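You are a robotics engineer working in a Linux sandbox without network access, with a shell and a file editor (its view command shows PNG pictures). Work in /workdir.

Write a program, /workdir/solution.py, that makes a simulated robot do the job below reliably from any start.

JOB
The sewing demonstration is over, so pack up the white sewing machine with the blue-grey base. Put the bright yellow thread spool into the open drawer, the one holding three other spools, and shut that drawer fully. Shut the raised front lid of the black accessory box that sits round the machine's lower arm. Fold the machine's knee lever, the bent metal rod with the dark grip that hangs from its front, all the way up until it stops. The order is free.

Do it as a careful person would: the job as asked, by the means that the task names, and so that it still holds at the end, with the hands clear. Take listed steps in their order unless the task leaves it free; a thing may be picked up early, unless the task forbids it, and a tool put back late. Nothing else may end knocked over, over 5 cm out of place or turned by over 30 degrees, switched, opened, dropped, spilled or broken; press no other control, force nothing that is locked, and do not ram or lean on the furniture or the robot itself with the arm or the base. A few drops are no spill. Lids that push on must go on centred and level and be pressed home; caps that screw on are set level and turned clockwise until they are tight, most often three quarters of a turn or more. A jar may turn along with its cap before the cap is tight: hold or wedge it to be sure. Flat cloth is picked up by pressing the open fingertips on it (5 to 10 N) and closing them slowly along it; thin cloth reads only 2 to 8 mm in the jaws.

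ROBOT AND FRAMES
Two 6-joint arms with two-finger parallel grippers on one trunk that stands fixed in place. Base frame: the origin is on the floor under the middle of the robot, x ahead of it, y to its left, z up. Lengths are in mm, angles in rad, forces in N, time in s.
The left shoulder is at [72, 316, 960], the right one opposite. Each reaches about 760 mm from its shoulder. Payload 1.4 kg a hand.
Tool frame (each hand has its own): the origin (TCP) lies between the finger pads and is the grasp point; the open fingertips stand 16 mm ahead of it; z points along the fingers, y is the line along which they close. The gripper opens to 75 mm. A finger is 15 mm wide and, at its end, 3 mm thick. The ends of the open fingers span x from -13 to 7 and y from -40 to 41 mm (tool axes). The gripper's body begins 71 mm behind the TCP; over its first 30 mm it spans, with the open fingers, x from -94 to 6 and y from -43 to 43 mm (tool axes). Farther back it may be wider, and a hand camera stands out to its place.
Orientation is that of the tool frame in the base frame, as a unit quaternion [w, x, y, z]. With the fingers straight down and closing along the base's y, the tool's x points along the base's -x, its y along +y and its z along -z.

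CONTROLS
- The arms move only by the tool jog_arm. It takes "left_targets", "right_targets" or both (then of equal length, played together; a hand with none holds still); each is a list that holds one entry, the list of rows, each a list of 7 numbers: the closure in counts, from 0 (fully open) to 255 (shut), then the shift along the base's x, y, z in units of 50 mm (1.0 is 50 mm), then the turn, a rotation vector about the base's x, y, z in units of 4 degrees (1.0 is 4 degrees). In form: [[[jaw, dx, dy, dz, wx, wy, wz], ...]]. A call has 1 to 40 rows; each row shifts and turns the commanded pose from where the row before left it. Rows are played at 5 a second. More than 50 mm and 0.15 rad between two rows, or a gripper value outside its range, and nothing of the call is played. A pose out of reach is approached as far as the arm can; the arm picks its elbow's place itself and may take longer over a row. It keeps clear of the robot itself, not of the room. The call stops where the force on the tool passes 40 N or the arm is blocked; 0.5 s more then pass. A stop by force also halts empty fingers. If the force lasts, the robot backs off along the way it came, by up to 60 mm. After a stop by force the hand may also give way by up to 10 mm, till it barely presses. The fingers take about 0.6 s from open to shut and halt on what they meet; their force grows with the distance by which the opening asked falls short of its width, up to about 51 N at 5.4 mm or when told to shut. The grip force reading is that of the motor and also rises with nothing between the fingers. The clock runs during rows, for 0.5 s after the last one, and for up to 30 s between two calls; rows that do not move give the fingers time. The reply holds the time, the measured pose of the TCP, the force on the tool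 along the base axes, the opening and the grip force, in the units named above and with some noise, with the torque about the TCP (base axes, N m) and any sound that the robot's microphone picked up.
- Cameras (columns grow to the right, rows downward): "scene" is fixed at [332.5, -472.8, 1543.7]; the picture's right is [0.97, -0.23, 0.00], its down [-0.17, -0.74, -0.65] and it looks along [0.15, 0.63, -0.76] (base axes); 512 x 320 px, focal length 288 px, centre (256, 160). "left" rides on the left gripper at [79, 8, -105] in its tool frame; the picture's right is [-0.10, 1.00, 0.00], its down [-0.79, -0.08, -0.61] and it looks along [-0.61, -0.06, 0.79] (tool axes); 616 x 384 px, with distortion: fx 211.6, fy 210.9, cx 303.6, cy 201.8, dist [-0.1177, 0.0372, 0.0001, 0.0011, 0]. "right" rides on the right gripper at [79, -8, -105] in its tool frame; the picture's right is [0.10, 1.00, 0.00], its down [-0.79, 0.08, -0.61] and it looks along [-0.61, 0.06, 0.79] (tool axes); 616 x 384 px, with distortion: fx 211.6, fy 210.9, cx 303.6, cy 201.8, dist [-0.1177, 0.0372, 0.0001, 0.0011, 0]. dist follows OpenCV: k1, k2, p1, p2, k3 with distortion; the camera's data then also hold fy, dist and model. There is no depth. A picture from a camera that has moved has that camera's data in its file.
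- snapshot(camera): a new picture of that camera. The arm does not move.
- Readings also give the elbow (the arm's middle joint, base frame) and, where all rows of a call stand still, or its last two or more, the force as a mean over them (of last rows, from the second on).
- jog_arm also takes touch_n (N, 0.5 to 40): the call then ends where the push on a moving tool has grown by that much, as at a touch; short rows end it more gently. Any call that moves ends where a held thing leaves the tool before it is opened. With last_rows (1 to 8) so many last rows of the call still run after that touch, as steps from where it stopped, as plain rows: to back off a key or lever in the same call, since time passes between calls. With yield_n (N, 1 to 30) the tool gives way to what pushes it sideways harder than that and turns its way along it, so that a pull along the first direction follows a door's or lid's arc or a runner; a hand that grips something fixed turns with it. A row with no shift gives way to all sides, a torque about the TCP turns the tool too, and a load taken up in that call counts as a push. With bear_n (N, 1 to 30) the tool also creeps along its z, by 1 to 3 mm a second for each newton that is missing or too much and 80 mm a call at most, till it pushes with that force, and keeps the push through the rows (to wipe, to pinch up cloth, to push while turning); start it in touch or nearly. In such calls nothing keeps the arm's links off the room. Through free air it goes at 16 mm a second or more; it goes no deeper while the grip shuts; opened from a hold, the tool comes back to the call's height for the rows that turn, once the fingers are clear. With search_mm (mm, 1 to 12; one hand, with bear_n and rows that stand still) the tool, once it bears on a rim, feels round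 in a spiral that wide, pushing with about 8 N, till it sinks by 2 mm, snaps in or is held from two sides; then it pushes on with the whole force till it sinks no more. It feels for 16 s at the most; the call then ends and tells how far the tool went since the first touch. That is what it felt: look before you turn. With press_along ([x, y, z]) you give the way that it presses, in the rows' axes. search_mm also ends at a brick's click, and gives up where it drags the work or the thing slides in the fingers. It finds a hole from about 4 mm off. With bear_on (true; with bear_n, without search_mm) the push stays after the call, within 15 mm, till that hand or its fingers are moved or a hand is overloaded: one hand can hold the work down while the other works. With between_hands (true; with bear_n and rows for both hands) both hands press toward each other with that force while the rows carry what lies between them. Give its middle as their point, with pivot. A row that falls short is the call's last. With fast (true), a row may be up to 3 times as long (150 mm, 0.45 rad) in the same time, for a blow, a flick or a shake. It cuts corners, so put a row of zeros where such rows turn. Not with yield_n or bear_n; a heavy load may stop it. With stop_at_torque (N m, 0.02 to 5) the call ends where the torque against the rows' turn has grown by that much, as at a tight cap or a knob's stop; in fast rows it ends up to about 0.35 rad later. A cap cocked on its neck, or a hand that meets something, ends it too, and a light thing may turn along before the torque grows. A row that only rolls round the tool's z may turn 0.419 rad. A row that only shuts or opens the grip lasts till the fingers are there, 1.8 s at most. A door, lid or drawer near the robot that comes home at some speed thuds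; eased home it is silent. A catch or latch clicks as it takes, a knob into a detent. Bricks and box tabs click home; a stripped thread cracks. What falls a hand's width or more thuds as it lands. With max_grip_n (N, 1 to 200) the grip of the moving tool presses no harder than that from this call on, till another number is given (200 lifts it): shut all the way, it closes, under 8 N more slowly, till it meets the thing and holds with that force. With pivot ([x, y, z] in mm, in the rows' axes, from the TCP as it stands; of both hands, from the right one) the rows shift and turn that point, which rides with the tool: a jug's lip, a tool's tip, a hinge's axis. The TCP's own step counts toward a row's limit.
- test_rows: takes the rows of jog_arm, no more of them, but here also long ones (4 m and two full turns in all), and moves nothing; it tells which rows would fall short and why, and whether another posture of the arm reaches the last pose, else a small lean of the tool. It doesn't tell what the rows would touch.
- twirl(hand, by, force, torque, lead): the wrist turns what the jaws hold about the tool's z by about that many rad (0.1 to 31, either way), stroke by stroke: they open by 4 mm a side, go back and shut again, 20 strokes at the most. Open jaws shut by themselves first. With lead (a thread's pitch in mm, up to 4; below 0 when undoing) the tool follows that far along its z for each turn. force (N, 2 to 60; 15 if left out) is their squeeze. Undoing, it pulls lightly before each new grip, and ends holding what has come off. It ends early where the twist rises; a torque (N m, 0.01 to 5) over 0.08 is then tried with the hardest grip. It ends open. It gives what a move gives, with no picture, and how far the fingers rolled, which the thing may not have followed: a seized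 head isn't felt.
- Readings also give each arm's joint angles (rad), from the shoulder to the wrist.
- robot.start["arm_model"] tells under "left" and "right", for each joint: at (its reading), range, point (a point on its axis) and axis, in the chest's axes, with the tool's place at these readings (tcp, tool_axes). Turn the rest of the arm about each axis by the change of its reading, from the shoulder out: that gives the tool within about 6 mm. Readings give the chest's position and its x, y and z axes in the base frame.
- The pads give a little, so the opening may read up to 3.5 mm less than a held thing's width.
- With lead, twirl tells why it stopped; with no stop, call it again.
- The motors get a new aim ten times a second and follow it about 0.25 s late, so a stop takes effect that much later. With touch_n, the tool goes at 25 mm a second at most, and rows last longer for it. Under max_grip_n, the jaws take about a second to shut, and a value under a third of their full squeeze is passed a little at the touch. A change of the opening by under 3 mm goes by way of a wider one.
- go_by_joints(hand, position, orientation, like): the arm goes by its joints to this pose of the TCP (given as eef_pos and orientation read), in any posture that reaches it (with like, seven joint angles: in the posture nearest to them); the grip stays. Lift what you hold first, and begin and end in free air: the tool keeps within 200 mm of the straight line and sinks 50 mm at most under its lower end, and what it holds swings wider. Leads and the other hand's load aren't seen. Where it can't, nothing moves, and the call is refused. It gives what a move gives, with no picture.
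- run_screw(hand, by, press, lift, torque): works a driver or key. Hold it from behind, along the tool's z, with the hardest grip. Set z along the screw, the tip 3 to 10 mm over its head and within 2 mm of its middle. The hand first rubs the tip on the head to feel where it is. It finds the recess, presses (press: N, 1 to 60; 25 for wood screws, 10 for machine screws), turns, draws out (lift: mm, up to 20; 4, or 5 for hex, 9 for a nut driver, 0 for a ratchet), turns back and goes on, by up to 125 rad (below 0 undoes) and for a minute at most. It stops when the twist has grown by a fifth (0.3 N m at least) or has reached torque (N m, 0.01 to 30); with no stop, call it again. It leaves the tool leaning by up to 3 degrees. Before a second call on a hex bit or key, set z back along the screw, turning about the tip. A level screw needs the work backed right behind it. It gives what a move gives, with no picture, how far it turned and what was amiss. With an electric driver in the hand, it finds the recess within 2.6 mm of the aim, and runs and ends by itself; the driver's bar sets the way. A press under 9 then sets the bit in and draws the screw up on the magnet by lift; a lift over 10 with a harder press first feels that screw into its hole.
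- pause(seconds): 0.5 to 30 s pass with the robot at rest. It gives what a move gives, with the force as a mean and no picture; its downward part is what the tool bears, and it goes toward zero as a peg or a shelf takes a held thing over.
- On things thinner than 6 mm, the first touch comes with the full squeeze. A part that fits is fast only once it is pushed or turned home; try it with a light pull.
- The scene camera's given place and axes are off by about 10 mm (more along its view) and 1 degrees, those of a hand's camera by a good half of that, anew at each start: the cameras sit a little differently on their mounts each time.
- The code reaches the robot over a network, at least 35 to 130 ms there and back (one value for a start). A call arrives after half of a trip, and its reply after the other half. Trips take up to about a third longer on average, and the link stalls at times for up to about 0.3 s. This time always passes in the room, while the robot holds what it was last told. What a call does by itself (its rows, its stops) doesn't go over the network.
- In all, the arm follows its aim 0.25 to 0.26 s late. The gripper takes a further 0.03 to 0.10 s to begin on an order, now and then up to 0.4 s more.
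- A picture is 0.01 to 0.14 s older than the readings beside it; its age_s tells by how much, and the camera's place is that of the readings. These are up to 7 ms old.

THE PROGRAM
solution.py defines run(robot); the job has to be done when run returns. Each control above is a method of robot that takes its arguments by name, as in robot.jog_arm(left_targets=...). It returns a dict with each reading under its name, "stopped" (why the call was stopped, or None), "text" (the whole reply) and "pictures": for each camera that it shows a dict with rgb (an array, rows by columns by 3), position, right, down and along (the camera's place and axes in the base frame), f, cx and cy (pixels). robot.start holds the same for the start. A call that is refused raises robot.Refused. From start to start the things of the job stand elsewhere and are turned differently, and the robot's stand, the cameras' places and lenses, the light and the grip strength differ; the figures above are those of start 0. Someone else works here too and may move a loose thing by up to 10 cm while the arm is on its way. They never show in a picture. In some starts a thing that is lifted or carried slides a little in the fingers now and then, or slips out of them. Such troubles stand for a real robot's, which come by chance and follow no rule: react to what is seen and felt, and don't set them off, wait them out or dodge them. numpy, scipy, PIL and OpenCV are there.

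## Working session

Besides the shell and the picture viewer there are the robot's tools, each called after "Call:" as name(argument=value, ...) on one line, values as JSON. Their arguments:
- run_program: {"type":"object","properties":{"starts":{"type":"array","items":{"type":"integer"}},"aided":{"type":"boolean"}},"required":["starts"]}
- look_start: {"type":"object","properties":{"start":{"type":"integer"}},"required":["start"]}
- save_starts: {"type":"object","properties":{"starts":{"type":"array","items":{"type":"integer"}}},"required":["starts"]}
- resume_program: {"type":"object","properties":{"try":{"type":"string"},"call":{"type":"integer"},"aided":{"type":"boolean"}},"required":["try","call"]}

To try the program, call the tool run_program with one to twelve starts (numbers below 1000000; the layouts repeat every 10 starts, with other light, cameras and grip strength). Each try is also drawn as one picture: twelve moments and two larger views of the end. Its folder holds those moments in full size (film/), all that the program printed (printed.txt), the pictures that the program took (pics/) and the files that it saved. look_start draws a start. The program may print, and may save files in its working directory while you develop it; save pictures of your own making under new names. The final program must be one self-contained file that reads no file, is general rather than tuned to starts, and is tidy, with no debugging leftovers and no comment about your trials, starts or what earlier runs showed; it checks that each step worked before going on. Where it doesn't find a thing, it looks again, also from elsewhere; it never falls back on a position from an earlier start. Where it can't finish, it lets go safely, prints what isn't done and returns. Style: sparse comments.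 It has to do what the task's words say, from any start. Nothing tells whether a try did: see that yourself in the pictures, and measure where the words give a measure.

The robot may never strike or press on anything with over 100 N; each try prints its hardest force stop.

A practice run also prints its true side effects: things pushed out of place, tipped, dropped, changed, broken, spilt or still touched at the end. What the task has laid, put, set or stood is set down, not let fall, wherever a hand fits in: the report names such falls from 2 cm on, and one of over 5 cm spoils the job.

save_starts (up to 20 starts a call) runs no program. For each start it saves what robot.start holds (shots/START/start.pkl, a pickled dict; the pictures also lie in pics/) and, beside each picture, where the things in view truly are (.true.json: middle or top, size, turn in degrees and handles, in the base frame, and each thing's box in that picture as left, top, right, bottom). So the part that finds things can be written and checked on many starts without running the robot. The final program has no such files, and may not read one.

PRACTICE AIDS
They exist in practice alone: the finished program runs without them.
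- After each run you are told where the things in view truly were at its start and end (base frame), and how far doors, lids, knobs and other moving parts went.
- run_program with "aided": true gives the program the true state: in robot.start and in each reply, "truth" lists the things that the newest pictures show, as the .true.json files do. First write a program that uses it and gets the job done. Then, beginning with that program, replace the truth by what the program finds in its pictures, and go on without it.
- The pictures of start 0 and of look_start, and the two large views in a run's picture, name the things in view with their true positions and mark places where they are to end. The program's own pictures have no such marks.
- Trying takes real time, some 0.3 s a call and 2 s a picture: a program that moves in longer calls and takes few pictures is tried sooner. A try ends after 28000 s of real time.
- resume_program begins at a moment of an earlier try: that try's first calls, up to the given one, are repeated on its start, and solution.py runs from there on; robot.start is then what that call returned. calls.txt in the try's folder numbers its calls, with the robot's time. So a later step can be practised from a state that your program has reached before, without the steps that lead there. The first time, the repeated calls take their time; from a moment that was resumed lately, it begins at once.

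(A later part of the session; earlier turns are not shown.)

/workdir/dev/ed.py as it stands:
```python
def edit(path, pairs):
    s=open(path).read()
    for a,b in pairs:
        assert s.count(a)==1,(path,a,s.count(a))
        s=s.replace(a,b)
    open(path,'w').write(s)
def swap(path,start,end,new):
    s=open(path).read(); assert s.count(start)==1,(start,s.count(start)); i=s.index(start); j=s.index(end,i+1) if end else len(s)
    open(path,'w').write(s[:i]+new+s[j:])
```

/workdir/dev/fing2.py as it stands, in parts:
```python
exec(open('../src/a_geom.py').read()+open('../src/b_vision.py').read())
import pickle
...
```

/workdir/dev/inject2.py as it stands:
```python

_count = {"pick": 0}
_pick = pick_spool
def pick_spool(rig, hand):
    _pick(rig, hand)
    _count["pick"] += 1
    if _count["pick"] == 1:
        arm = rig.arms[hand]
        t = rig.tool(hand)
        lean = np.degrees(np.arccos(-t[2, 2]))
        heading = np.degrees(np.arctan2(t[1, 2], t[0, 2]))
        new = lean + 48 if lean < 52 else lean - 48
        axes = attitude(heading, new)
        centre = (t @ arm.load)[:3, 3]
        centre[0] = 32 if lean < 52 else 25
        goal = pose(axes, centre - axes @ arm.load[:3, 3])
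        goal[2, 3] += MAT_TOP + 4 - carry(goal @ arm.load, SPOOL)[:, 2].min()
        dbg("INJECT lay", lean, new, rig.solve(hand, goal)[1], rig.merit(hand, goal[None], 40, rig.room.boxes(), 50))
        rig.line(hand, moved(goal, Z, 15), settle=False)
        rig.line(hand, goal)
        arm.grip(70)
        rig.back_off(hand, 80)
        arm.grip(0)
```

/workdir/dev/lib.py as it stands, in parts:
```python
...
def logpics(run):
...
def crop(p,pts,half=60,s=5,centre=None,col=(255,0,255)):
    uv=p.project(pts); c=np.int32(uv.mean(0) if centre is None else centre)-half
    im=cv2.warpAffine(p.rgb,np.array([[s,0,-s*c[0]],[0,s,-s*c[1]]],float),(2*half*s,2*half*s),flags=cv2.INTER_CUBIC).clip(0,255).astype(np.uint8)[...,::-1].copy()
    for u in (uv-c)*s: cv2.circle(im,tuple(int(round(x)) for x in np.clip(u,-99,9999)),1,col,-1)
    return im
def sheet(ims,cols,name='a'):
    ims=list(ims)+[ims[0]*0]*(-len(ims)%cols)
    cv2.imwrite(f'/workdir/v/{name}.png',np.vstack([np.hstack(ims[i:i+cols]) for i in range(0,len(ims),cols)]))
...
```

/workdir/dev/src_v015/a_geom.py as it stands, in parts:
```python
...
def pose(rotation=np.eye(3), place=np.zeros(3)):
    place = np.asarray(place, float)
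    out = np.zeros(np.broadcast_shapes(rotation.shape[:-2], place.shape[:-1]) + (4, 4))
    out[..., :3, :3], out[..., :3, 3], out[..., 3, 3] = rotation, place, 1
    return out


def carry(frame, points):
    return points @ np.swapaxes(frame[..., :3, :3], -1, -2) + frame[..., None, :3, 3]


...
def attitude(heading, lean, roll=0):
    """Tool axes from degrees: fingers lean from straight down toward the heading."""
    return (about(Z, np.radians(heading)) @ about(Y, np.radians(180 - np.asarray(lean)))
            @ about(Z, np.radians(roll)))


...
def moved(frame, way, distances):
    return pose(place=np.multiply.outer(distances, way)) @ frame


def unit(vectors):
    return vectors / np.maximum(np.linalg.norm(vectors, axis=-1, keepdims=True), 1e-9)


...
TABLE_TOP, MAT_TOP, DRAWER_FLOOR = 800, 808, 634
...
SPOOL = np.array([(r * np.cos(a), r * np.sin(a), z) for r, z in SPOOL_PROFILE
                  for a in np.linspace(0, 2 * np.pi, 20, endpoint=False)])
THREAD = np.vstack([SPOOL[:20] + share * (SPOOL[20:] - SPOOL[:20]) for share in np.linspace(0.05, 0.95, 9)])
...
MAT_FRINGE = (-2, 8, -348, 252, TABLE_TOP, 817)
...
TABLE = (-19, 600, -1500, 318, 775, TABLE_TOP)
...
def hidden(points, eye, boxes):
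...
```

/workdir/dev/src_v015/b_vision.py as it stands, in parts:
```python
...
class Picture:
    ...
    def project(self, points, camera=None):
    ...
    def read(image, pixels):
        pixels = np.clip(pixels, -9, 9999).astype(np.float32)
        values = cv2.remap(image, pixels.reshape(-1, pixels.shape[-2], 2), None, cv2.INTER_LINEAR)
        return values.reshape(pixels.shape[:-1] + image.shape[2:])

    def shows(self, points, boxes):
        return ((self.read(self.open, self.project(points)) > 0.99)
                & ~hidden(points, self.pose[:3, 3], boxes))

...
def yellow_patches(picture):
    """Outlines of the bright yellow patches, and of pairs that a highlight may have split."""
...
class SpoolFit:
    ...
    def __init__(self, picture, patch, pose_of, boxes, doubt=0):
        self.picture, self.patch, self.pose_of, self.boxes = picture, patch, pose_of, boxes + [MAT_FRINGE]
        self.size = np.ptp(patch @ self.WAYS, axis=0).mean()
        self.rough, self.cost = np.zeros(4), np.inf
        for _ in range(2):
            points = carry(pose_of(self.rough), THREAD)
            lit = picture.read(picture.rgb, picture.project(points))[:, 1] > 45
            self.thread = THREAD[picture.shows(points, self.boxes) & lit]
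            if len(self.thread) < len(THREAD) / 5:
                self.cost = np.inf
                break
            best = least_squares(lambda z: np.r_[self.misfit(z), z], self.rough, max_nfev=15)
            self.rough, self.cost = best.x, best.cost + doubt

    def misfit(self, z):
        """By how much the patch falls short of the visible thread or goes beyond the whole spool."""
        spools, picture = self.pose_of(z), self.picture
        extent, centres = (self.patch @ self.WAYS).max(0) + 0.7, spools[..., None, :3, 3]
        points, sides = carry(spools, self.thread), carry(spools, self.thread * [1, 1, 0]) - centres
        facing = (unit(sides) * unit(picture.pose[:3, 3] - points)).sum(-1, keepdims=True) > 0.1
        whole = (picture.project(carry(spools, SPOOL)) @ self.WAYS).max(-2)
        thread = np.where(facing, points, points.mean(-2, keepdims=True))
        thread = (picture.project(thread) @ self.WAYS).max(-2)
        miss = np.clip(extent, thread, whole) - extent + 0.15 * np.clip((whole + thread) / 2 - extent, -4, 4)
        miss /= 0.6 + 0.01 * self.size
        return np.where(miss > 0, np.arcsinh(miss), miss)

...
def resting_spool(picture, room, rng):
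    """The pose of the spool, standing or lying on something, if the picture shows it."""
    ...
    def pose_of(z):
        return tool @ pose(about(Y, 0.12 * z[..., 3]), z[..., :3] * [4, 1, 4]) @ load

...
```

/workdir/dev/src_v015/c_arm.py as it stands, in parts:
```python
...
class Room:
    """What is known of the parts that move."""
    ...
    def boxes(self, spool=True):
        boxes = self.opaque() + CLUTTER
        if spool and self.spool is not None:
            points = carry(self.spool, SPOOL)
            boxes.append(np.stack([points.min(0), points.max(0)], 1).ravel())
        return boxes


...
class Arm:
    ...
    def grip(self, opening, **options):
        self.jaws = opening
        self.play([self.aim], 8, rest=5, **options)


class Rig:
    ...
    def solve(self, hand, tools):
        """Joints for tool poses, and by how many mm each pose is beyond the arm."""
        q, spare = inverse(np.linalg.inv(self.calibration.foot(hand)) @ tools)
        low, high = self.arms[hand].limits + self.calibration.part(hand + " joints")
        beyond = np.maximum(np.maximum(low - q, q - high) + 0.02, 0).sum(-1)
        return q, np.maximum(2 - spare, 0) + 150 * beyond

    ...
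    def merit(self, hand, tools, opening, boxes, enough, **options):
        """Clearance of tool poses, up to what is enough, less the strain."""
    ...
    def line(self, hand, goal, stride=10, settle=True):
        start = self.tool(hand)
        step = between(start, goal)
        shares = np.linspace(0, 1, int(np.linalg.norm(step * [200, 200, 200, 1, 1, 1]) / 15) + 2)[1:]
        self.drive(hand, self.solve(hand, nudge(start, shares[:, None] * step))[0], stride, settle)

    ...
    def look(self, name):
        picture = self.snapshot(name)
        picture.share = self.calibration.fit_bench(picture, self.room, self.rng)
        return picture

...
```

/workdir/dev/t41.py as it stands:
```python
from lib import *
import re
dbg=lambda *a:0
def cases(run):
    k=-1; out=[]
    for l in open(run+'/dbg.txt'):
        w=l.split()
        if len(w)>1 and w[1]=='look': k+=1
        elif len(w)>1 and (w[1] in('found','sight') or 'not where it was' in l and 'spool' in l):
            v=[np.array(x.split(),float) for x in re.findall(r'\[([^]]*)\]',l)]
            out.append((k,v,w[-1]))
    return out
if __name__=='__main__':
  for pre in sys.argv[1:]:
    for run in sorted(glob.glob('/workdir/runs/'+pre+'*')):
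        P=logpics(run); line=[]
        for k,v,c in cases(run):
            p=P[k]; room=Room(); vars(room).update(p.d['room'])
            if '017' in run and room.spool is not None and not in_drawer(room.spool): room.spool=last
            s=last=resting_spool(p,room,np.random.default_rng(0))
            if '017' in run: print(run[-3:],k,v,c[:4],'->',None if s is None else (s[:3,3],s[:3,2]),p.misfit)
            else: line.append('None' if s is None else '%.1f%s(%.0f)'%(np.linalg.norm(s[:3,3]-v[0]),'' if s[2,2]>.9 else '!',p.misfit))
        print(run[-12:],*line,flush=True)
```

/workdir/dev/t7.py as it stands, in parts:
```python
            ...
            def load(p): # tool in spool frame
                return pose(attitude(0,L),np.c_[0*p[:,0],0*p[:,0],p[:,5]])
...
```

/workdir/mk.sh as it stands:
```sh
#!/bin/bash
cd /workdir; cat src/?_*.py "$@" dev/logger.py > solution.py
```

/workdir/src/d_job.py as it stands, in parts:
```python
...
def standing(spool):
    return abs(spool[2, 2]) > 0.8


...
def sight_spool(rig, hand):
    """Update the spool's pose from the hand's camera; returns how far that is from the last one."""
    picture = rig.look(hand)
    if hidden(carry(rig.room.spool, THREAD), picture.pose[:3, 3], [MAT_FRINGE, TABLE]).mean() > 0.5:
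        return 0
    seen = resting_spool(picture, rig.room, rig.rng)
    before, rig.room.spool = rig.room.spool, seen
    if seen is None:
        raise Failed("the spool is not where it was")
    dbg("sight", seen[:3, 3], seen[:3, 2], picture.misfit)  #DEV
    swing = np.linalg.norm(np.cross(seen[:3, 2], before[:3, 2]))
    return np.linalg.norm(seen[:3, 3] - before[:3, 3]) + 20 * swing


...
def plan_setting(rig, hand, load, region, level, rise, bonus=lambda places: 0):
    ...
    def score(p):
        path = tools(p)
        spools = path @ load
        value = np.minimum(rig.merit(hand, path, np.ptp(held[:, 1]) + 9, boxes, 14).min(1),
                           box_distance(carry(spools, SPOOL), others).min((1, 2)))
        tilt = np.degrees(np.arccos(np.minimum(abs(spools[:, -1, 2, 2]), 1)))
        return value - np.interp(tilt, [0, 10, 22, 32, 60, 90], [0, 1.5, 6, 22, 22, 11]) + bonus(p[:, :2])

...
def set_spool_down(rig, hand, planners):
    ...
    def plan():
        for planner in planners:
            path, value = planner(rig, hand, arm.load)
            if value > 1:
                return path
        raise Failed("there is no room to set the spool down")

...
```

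```bash
cd /workdir/dev; python3 - <<'EOF'
exec(open('ed.py').read())
edit('../src/b_vision.py',[
('''            lit = picture.read(picture.rgb, picture.project(points))[:, 1] > 45
            self.thread = THREAD[picture.shows(points, self.boxes) & lit]
''','''            red, green, _ = picture.read(picture.rgb, picture.project(points)).T
            telling = (green > 45) | (green > 1.2 * red + 2)
            self.thread = THREAD[picture.shows(points, self.boxes) & telling]
'''),
('''        spools, picture = self.pose_of(z), self.picture
        extent, centres = (self.patch @ self.WAYS).max(0) + 0.7, spools[..., None, :3, 3]
        points, sides = carry(spools, self.thread), carry(spools, self.thread * [1, 1, 0]) - centres
        facing = (unit(sides) * unit(picture.pose[:3, 3] - points)).sum(-1, keepdims=True) > 0.1
''','''        spools, picture = self.pose_of(z), self.picture
        extent, points = (self.patch @ self.WAYS).max(0) + 0.7, carry(spools, self.thread)
        sights = unit(picture.pose[:3, 3] - points) @ spools[..., :3, :3]
        facing = (unit(self.thread * [1, 1, 0]) * sights).sum(-1, keepdims=True) > 0.1
        facing |= self.thread[:, 2:] * sights[..., 2:] > 16     # an end seen head-on
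'''),
])
edit('../src/d_job.py',[
('''        tilt = np.degrees(np.arccos(np.minimum(abs(spools[:, -1, 2, 2]), 1)))
''','''        value -= 10 * np.maximum(3 - value, 0)
        tilt = np.degrees(np.arccos(np.minimum(abs(spools[:, -1, 2, 2]), 1)))
'''),
('''        for planner in planners:
            path, value = planner(rig, hand, arm.load)
            if value > 1:
''','''        for least, planner in product((1, -21), planners):      # upright if it can be, else at any tilt
            path, value = planner(rig, hand, arm.load)
            if value > least:
'''),
])
EOF
python3 t41.py 017 016
```

```text
310 9 [array([ 34.1, 155.9, 833.2]), array([0., 0., 1.])] 5.56 -> (array([ 33.6, 155.7, 833.5]), array([0., 0., 1.])) 5.567905838193508
310 10 [array([ 33.9, 155.5, 834.5]), array([0., 0., 1.])] 2.46 -> (array([ 34. , 155.4, 834.4]), array([0., 0., 1.])) 1.7302151057313573
310 11 [array([ 34., 155., 834.]), array([0., 0., 1.])] -3.9 -> (array([ 33.8, 155.4, 834.5]), array([0., 0., 1.])) -3.969936858401661
310 12 [array([ 34.3, 155.4, 834.3]), array([0., 0., 1.])] -4.6 -> (array([ 34.3, 155.4, 834.3]), array([0., 0., 1.])) -4.662272298834243
310 15 [array([-91.5,  46.8, 650.1]), array([ 0. , -1. , -0.1])] 15.6 -> (array([-91.5,  46.8, 650. ]), array([ 0. , -1. , -0.1])) 15.680478704327554
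017_start310
312 9 [array([ 28.8, 141. , 833.6]), array([0., 0., 1.])] 0.85 -> (array([ 28.8, 141.1, 833.6]), array([0., 0., 1.])) 0.8509206172673649
312 10 [array([ 26.6, 142. , 834.7]), array([0., 0., 1.])] 6.21 -> (array([ 26.7, 141.8, 834.6]), array([0., 0., 1.])) 6.412090622047527
312 11 [array([ 25.8, 141.6, 834.4]), array([0., 0., 1.])] -4.3 -> (array([ 25.8, 141.5, 834.3]), array([0., 0., 1.])) -4.418902197195568
312 12 [array([ 25.4, 141.4, 834.9]), array([0., 0., 1.])] -4.0 -> (array([ 26. , 141.2, 834.9]), array([0., 0., 1.])) -4.5087358736742
312 15 [array([  8. , 144.5, 824.9]), array([-1. ,  0.3, -0.1])] 21.4 -> (array([  8.7, 144.7, 824.5]), array([-1. ,  0.3, -0.1])) 21.41267490234341
312 16 [array([  2.3, 146.6, 826.3]), array([-1. ,  0.3, -0.1])] 11.2 -> (array([  3.1, 146.5, 826. ]), array([-1. ,  0.3, -0.1])) 10.368315674528457
312 17 [array([  3.6, 145.8, 824.5]), array([-1. ,  0.3, -0.1])] 3.47 -> (array([  4.7, 145.1, 825.1]), array([-1. ,  0.3, -0.1])) 1.9914854220480978
312 18 [array([  3.6, 144.1, 825.3]), array([-1. ,  0.3, -0.1])] -1.3 -> (array([  5. , 144.1, 825. ]), array([-1. ,  0.3, -0.1])) 0.16267904236091812
312 20 [array([ 14. , 141.5, 824.9]), array([-1. ,  0.3, -0.1])] 28.0 -> (array([ 14. , 141.6, 824.8]), array([-1. ,  0.3, -0.1])) 28.009499274243424
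312 21 [array([ 10.5, 143.2, 825.5]), array([-1. ,  0.3, -0.1])] 7.43 -> (array([ 11.2, 143. , 825.3]), array([-1. ,  0.3, -0.1])) 4.666876403940451
312 22 [array([ 10.9, 142.8, 825.5]), array([-1. ,  0.2, -0.1])] -1.1 -> (array([ 10.6, 142.9, 825.5]), array([-1. ,  0.2, -0.1])) -1.5945640357311786
312 23 [array([ 11.1, 141.8, 825. ]), array([-1. ,  0.3, -0.1])] -1.3 -> (array([ 12.4, 141.3, 824.7]), array([-1. ,  0.3, -0.1])) 0.3664317347614894
017_start312
313 9 [array([ 36.9, 183. , 833. ]), array([0., 0., 1.])] 1.47 -> (array([ 36.9, 183. , 833. ]), array([0., 0., 1.])) 1.6187750193409765
313 10 [array([ 36.6, 182.3, 834.4]), array([0., 0., 1.])] 2.65 -> (array([ 36.6, 182.2, 834.3]), array([0., 0., 1.])) 2.5818263008311586
313 11 [array([ 36.4, 182.7, 834.4]), array([0., 0., 1.])] -3.6 -> (array([ 36.5, 182.6, 834.4]), array([0., 0., 1.])) -3.6584261711896673
313 12 [array([ 37.1, 182.8, 834. ]), array([0., 0., 1.])] -3.6 -> (array([ 37.2, 182.7, 834. ]), array([0., 0., 1.])) -3.3753173797924076
313 15 [array([ 12.7, 197.2, 824.5]), array([-0.7,  0.7, -0.1])] 17.6 -> (array([ 12.5, 197.1, 824.7]), array([-0.7,  0.7, -0.1])) 17.637679719177576
313 16 [array([ 11.5, 198.4, 824.9]), array([-0.7,  0.7, -0.1])] 4.01 -> (array([ 11.3, 198.5, 825.1]), array([-0.7,  0.7, -0.1])) 1.6853691664352306
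313 17 [array([  4.6, 200.2, 820.6]), array([-0.6,  0.8, -0.1])] 14.7 -> (array([ 11.6, 198.1, 824.7]), array([-0.7,  0.7, -0.1])) 23.670188014182997
313 18 [array([  3.2, 199.4, 823.7]), array([-0.6,  0.8, -0.1])] -1.6 -> (array([ 11.5, 197.7, 824.6]), array([-0.7,  0.7, -0.1])) -2.974756430598988
017_start313
319 9 [array([ 15.7,  89.8, 836.1]), array([0., 0., 1.])] 32.7 -> (array([ 15.8,  89.9, 836.1]), array([0., 0., 1.])) 33.080440789065754
319 10 [array([ 30.4, 164.1, 833.9]), array([0., 0., 1.])] 4.93 -> (array([ 30.3, 164. , 834. ]), array([0., 0., 1.])) 4.935708323957587
319 11 [array([ 29.4, 164.1, 835. ]), array([0., 0., 1.])] 2.70 -> (array([ 29.4, 164.1, 835. ]), array([0., 0., 1.])) 2.5397169159121527
319 12 [array([ 29.1, 164.2, 834.7]), array([0., 0., 1.])] -4.4 -> (array([ 29.1, 164.1, 834.7]), array([0., 0., 1.])) -4.391463605202093
319 13 [array([ 30.1, 163.9, 834.2]), array([0., 0., 1.])] -4.6 -> (array([ 30.1, 163.9, 834.2]), array([0., 0., 1.])) -2.73038411775959
319 16 [array([ 21.8, 162.6, 824.5]), array([-1. ,  0.1, -0.1])] 23.6 -> (array([ 21.5, 162.6, 824.7]), array([-1. ,  0.2, -0.1])) 23.622241677187183
319 17 [array([ 19.6, 162.4, 825.1]), array([-1. ,  0.2, -0.1])] 4.88 -> (array([ 19.5, 162.5, 825.2]), array([-1. ,  0.2, -0.1])) 2.2816817962439346
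319 18 [array([ 11.3, 163.5, 823.5]), array([-1. ,  0.1, -0.1])] 9.02 -> (array([ 20.5, 161.9, 824.1]), array([-1. ,  0.2, -0.1])) 12.042025077338536
319 19 [] was -> None None
319 20 [array([ 21.6, 162.3, 824.7]), array([-1. ,  0.2, -0.1])] 22.0 -> (array([ 21.7, 162.4, 824.5]), array([-1. ,  0.1, -0.1])) 22.065313695761077
319 21 [array([ 11.7, 163.2, 831.1]), array([0., 0., 1.])] 7.00 -> (array([ 18.9, 162.5, 825.7]), array([-1. ,  0.2, -0.1])) 5.631285295284597
319 22 [array([ 11.5, 163.5, 828.5]), array([0., 0., 1.])] -2.4 -> (array([ 19.2, 162.9, 826.6]), array([-1. ,  0.2, -0.1])) -1.447637054795638
319 23 [array([ 12.7, 163.7, 828.5]), array([0., 0., 1.])] 2.65 -> (array([ 19.6, 162.9, 826. ]), array([-1. ,  0.2, -0.1])) 3.788251568646853
319 24 [array([ -4.9, 170.6, 822.4]), array([-0.9,  0.5, -0.1])] 28.1 -> (array([ 22.8, 160.9, 823. ]), array([ 0.9, -0.3, -0.1])) 28.096266386637126
319 25 [array([ -6.3, 171.5, 821.6]), array([-0.8,  0.6, -0.1])] 0.36 -> (array([ 25.7, 161.1, 824.2]), array([ 0.8, -0.6, -0.1])) 36.808260053702305
319 26 [array([  7.5, 174.4, 825.3]), array([ 0.8, -0.6, -0.1])] 19.4 -> (array([ 28.2, 159.5, 822.5]), array([ 0.8, -0.6, -0.1])) 16.659581913977195
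319 27 [array([ 19.6, 164.2, 826.2]), array([-1. ,  0.2, -0.1])] 27.4 -> (array([ 19.3, 164.4, 826.3]), array([-1. ,  0.2, -0.1])) 27.28020040661379
319 28 [array([ 18.9, 163.1, 826.5]), array([-1. ,  0.2, -0.1])] 0.52 -> (array([ 18.9, 163.2, 826.4]), array([-1. ,  0.2, -0.1])) -0.8641579288987158
319 29 [array([ 12. , 163.5, 822.8]), array([-1. ,  0.1, -0.1])] 16.7 -> (array([ 26.1, 158.4, 822.2]), array([ 0.9, -0.3, -0.1])) 20.806780948489475
319 30 [array([  6. , 164. , 819.9]), array([-1. ,  0.2, -0.1])] 10.0 -> (array([ 33.7, 154.9, 818. ]), array([ 0.9, -0.3, -0.1])) 3.290236044873657
017_start319
016_start300 0.3(3) 0.2(0) 0.0(-4) 0.1(-4) 0.2(-5) 0.2(1) 0.2(-3) 0.5(-4) 0.0(-5) 0.1(-3)
016_start302 0.3(4) 0.4(1) 0.5(-4) 0.1(-5) 0.2(-4)
016_start304 0.1(5) 0.0(0) 0.1(8) 0.1(-3) 0.1(-4) 0.1(27) 0.3(-1) 0.1(-0) 0.2(-5) 0.2(-4)
016_start307 0.1(1) 0.2(1) 0.2(2) 0.4(-5) 0.6(-5) 0.7(-4) 0.4(1) 0.2(-4) 0.1(-4) 1.4(2) 0.3(-2)
```

```bash
cd /workdir/dev; cat > t42.py <<'EOF'
from lib import *
ims=[]
for run,ks,s in (('017_start319',[18,19,24,25,26,29,30],pose(attitude(171,86.5),[19.8,162.6,825.3])),('017_start313',[17,18],pose(attitude(135,86.5),[11.5,198,825]))):
    P=logpics('/workdir/runs/'+run)
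    for k in ks:
        p=P[k]; pts=carry(s,SPOOL); c=np.int32(p.project(pts).mean(0))-50
        im=crop(p,pts,50,4)
        for pa in yellow_patches(p):
            for u in (pa-c)*4: cv2.circle(im,tuple(int(x) for x in u),1,(255,255,0),-1)
        ims.append(im[::-1,::-1])
sheet(ims,4)
EOF
python3 t42.py
```

```text
(no output)
```

View /workdir/v/a.png

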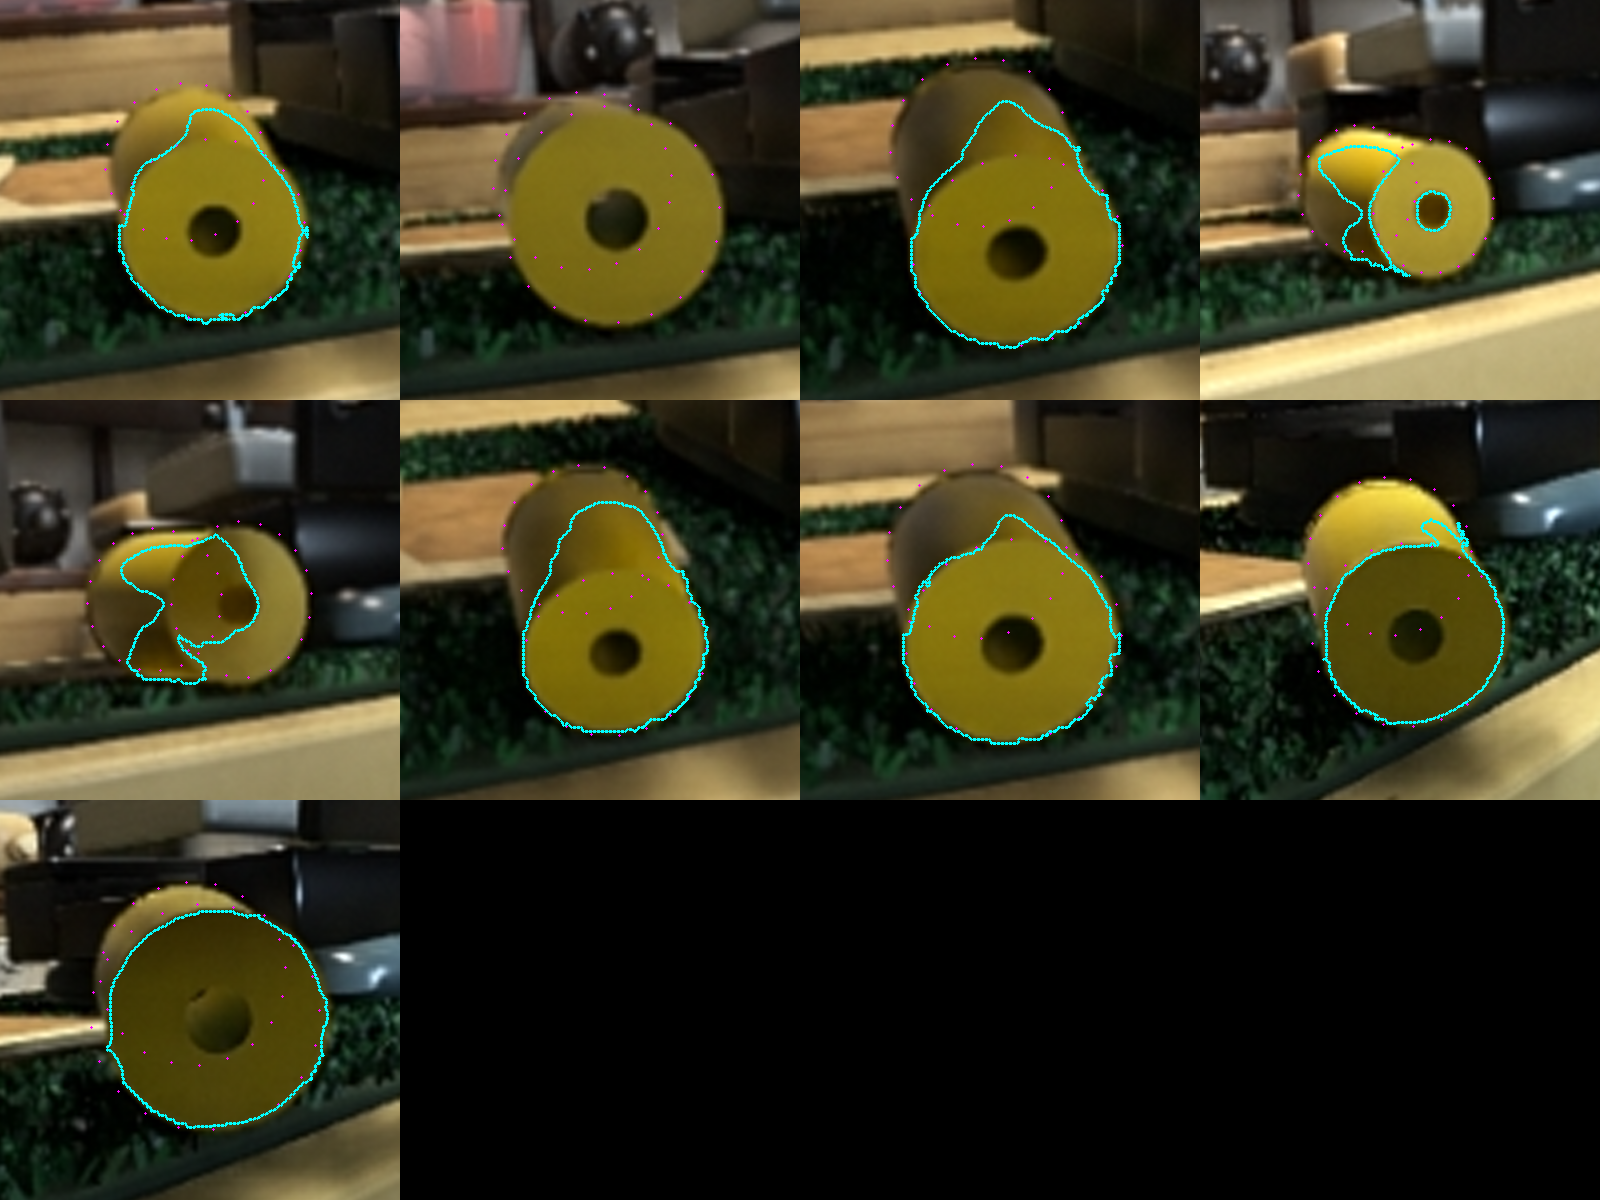

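```bash
cd /workdir/dev; python3 - <<'EOF'
exec(open('ed.py').read())
edit('../src/d_job.py',[
('''    picture = rig.look(hand)
    if hidden(carry(rig.room.spool, THREAD), picture.pose[:3, 3], [MAT_FRINGE, TABLE]).mean() > 0.5:
        return 0
    seen = resting_spool(picture, rig.room, rig.rng)
    before, rig.room.spool = rig.room.spool, seen
''','''    picture, before = rig.look(hand), rig.room.spool
    eye = picture.pose[:3, 3]
    end_on = not standing(before) and abs(unit(eye - before[:3, 3]) @ before[:3, 2]) > 0.85
    if end_on or hidden(carry(before, THREAD), eye, [MAT_FRINGE, TABLE]).mean() > 0.5:
        return 0
    seen = rig.room.spool = resting_spool(picture, rig.room, rig.rng)
'''),
])
EOF
cat > t43.py <<'EOF'
# held spool regression: old vs new code on logged pictures
from lib import *
import re
dbg=lambda *a:0
old={}; exec(''.join(open(f).read() for f in sorted(glob.glob('/workdir/dev/src_v015/?_*.py'))),old)
for pre in sys.argv[1:]:
    for run in sorted(glob.glob('/workdir/runs/'+pre+'*')):
        P=logpics(run); k=-1; line=[]; load=None
        for l in open(run+'/dbg.txt'):
            w=l.split()
            if len(w)<2: continue
            if w[1]=='look': k+=1
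            elif w[1]=='sight':
                v=[np.array(x.split(),float) for x in re.findall(r'\[([^]]*)\]',l)]; p=P[k]
                tool=p.pose@np.linalg.inv(p.d['mount']); load=np.linalg.solve(tool,pose(place=v[0])); load[1,3]=0
            elif w[1]=='hold':
                p=P[k]; room=Room(); vars(room).update(p.d['room']); tool=p.pose@np.linalg.inv(p.d['mount'])
                for f in (old['held_spool'],held_spool):
                    s=f(p,room,tool,load,np.random.default_rng(0))
                    line.append('None' if s is None else '%.1f(%.0f)'%(np.linalg.norm(p.project(carry(tool@s,SPOOL))-p.project(carry(tool@load,SPOOL)),axis=1).mean(),p.misfit))
                line.append('|')
        print(run[-12:],*line,flush=True)
EOF
(python3 t41.py 013 014 015 > /tmp/a.txt &  python3 t43.py 013 014 015 016 > /tmp/b.txt; wait); cat /tmp/a.txt /tmp/b.txt
```

```text
/013_start10 0.2(2) 0.1(-1) 0.3(-4) 0.1(-5) 0.2(-4)
/013_start11 0.3(1) 0.6(-3) 0.2(-4) 0.2(-2) 3.5(8)
/013_start13 0.3(3) 0.1(3) 0.1(-4) 0.1(-5) 0.4(-1)
s/013_start6 0.2(8) 0.1(8) 0.2(-3) 0.2(-4) 0.2(-2)
s/013_start7 0.5(2) 0.2(-3) 0.2(-4) 0.3(-4) 4.4(1)
s/013_start8 0.3(2) 0.5(-3) 0.4(-4) 0.2(-4) 8.3(36)
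s/013_start9 0.2(36) 0.2(-3) 0.1(-4) 0.1(-4) 0.3(-5)
014_start100 0.2(9) 0.1(5) 0.6(-4) 0.1(-5) 0.2(-3)
014_start101 0.2(3) 0.3(-3) 0.0(-4) 0.7(-4) 2.7(10)
014_start102 0.3(3) 0.3(6) 0.3(-5) 0.2(-4) 0.2(-3)
014_start103 0.3(4) 0.7(1) 0.0(-3) 0.0(-4) 0.1(-4)
014_start104 0.3(23) 0.1(-1) 0.4(-2) 0.1(-4) 0.5(-0)
014_start105 0.1(7) 0.3(-4) 0.1(-4) 0.1(-4) 0.4(6)
014_start106 0.4(12) 0.4(-3) 0.5(-3) 0.2(-5) 0.1(-4)
014_start107 0.2(25) 0.1(-4) 0.3(-4) 0.2(-4) 0.1(3)
014_start108 0.2(3) 0.1(-3) 0.2(-1) 0.1(1) 0.2(-0)
014_start109 0.1(16) 0.0(2) 0.1(-3) 0.1(-4) 0.1(-1)
015_start101 0.1(2) 0.4(-4) 0.3(-4) 0.1(-4) 2.3(10)
015_start107 0.2(14) 0.2(-4) 0.4(-4) 0.3(-4) 0.2(-5)
015_start109 0.2(21) 0.2(3) 0.2(-4) 0.1(-4) 0.4(-1)
015_start200 0.1(2) 0.4(10) 0.2(-3) 0.1(-5) 0.3(1)
015_start203 0.2(3) 0.2(2) 0.2(0) 0.2(-5) 0.3(-4)
015_start205 0.1(5) 0.0(-4) 0.2(-4) 1.1(1) 2.4(7)
/013_start10 1.4(1) 1.4(1) | 1.6(2) 1.6(2) |
/013_start11 6.2(1) 6.2(1) | 5.1(1) 5.1(1) |
/013_start13 1.7(2) 1.7(2) | 3.4(1) 3.4(1) |
s/013_start6 2.8(2) 2.8(2) | 3.5(1) 3.5(1) |
s/013_start7 9.3(1) 13.9(2) | 15.9(2) 15.9(2) |
s/013_start8 7.1(5) 7.1(5) | 8.1(2) 8.1(2) |
s/013_start9 1.5(3) 1.5(3) | 2.6(1) 2.6(1) |
014_start100 3.4(1) 3.4(1) | 3.1(1) 3.1(1) |
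014_start101 11.5(3) 11.5(3) | 10.9(2) 10.9(2) |
014_start102 4.4(4) 4.4(4) | 7.0(1) 7.0(1) |
014_start103 5.0(3) 5.0(3) | 4.8(2) 4.8(2) |
014_start104 6.9(2) 6.9(2) | 7.3(3) 7.3(3) |
014_start105 8.6(9) 8.6(9) | 12.8(2) 12.7(2) |
014_start106 3.1(2) 3.1(2) | 2.7(1) 2.7(1) |
014_start107 24.6(7) 24.6(7) | 26.2(8) 26.2(8) |
014_start108 10.6(3) 10.6(3) | 11.7(3) 11.7(3) |
014_start109 18.7(4) 18.5(4) | 17.3(5) 17.3(5) |
015_start101 2.4(3) 2.4(3) | 2.8(0) 2.8(0) |
015_start107 4.7(1) 4.7(1) | 6.0(1) 6.0(1) |
015_start109 1.9(2) 1.9(2) | 2.1(1) 2.1(1) |
015_start200 1.3(2) 1.3(2) | 2.8(2) 2.8(2) |
015_start203 1.1(2) 1.1(2) | 2.0(1) 2.0(1) |
015_start205 2.0(1) 2.0(1) | 4.4(0) 4.4(0) |
016_start300 6.9(1) 6.9(2) | 0.9(4) 0.9(4) | 3.2(1) 3.2(1) |
016_start302 5.1(3) 5.1(3) |
016_start304 0.8(4) 0.9(4) | 0.9(1) 0.9(1) | 0.9(1) 0.9(1) |
016_start307 4.3(1) 4.3(1) | 9.7(1) 9.7(1) | 8.5(1) 8.5(1) |
```

```bash
cd /workdir; python3 - <<'EOF'
s=open('dev/inject2.py').read()
s=s.replace('''        rig.line(hand, moved(goal, Z, 15), settle=False)
        rig.line(hand, goal)
        arm.grip(70)
''','''        if rig.merit(hand, goal[None], 40, rig.room.boxes(), 50)[0] > -45 and lean < 52:
            rig.line(hand, moved(goal, Z, 15), settle=False)
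            rig.line(hand, goal)
            arm.grip(70)
        else:
            t[2, 3] += MAT_TOP + 1 - carry(t @ arm.load, SPOOL)[:, 2].min()
            rig.line(hand, t)
            arm.grip(75)
            rig.line(hand, moved(t, Z, 12))
            rig.line(hand, moved(moved(t, Z, 16), Y * (1 if t[1, 3] < 150 else -1), 55), 8, settle=False)
''')
open('dev/inject2.py','w').write(s)
EOF
./mk.sh dev/inject2.py
```

```text
(no output)
```

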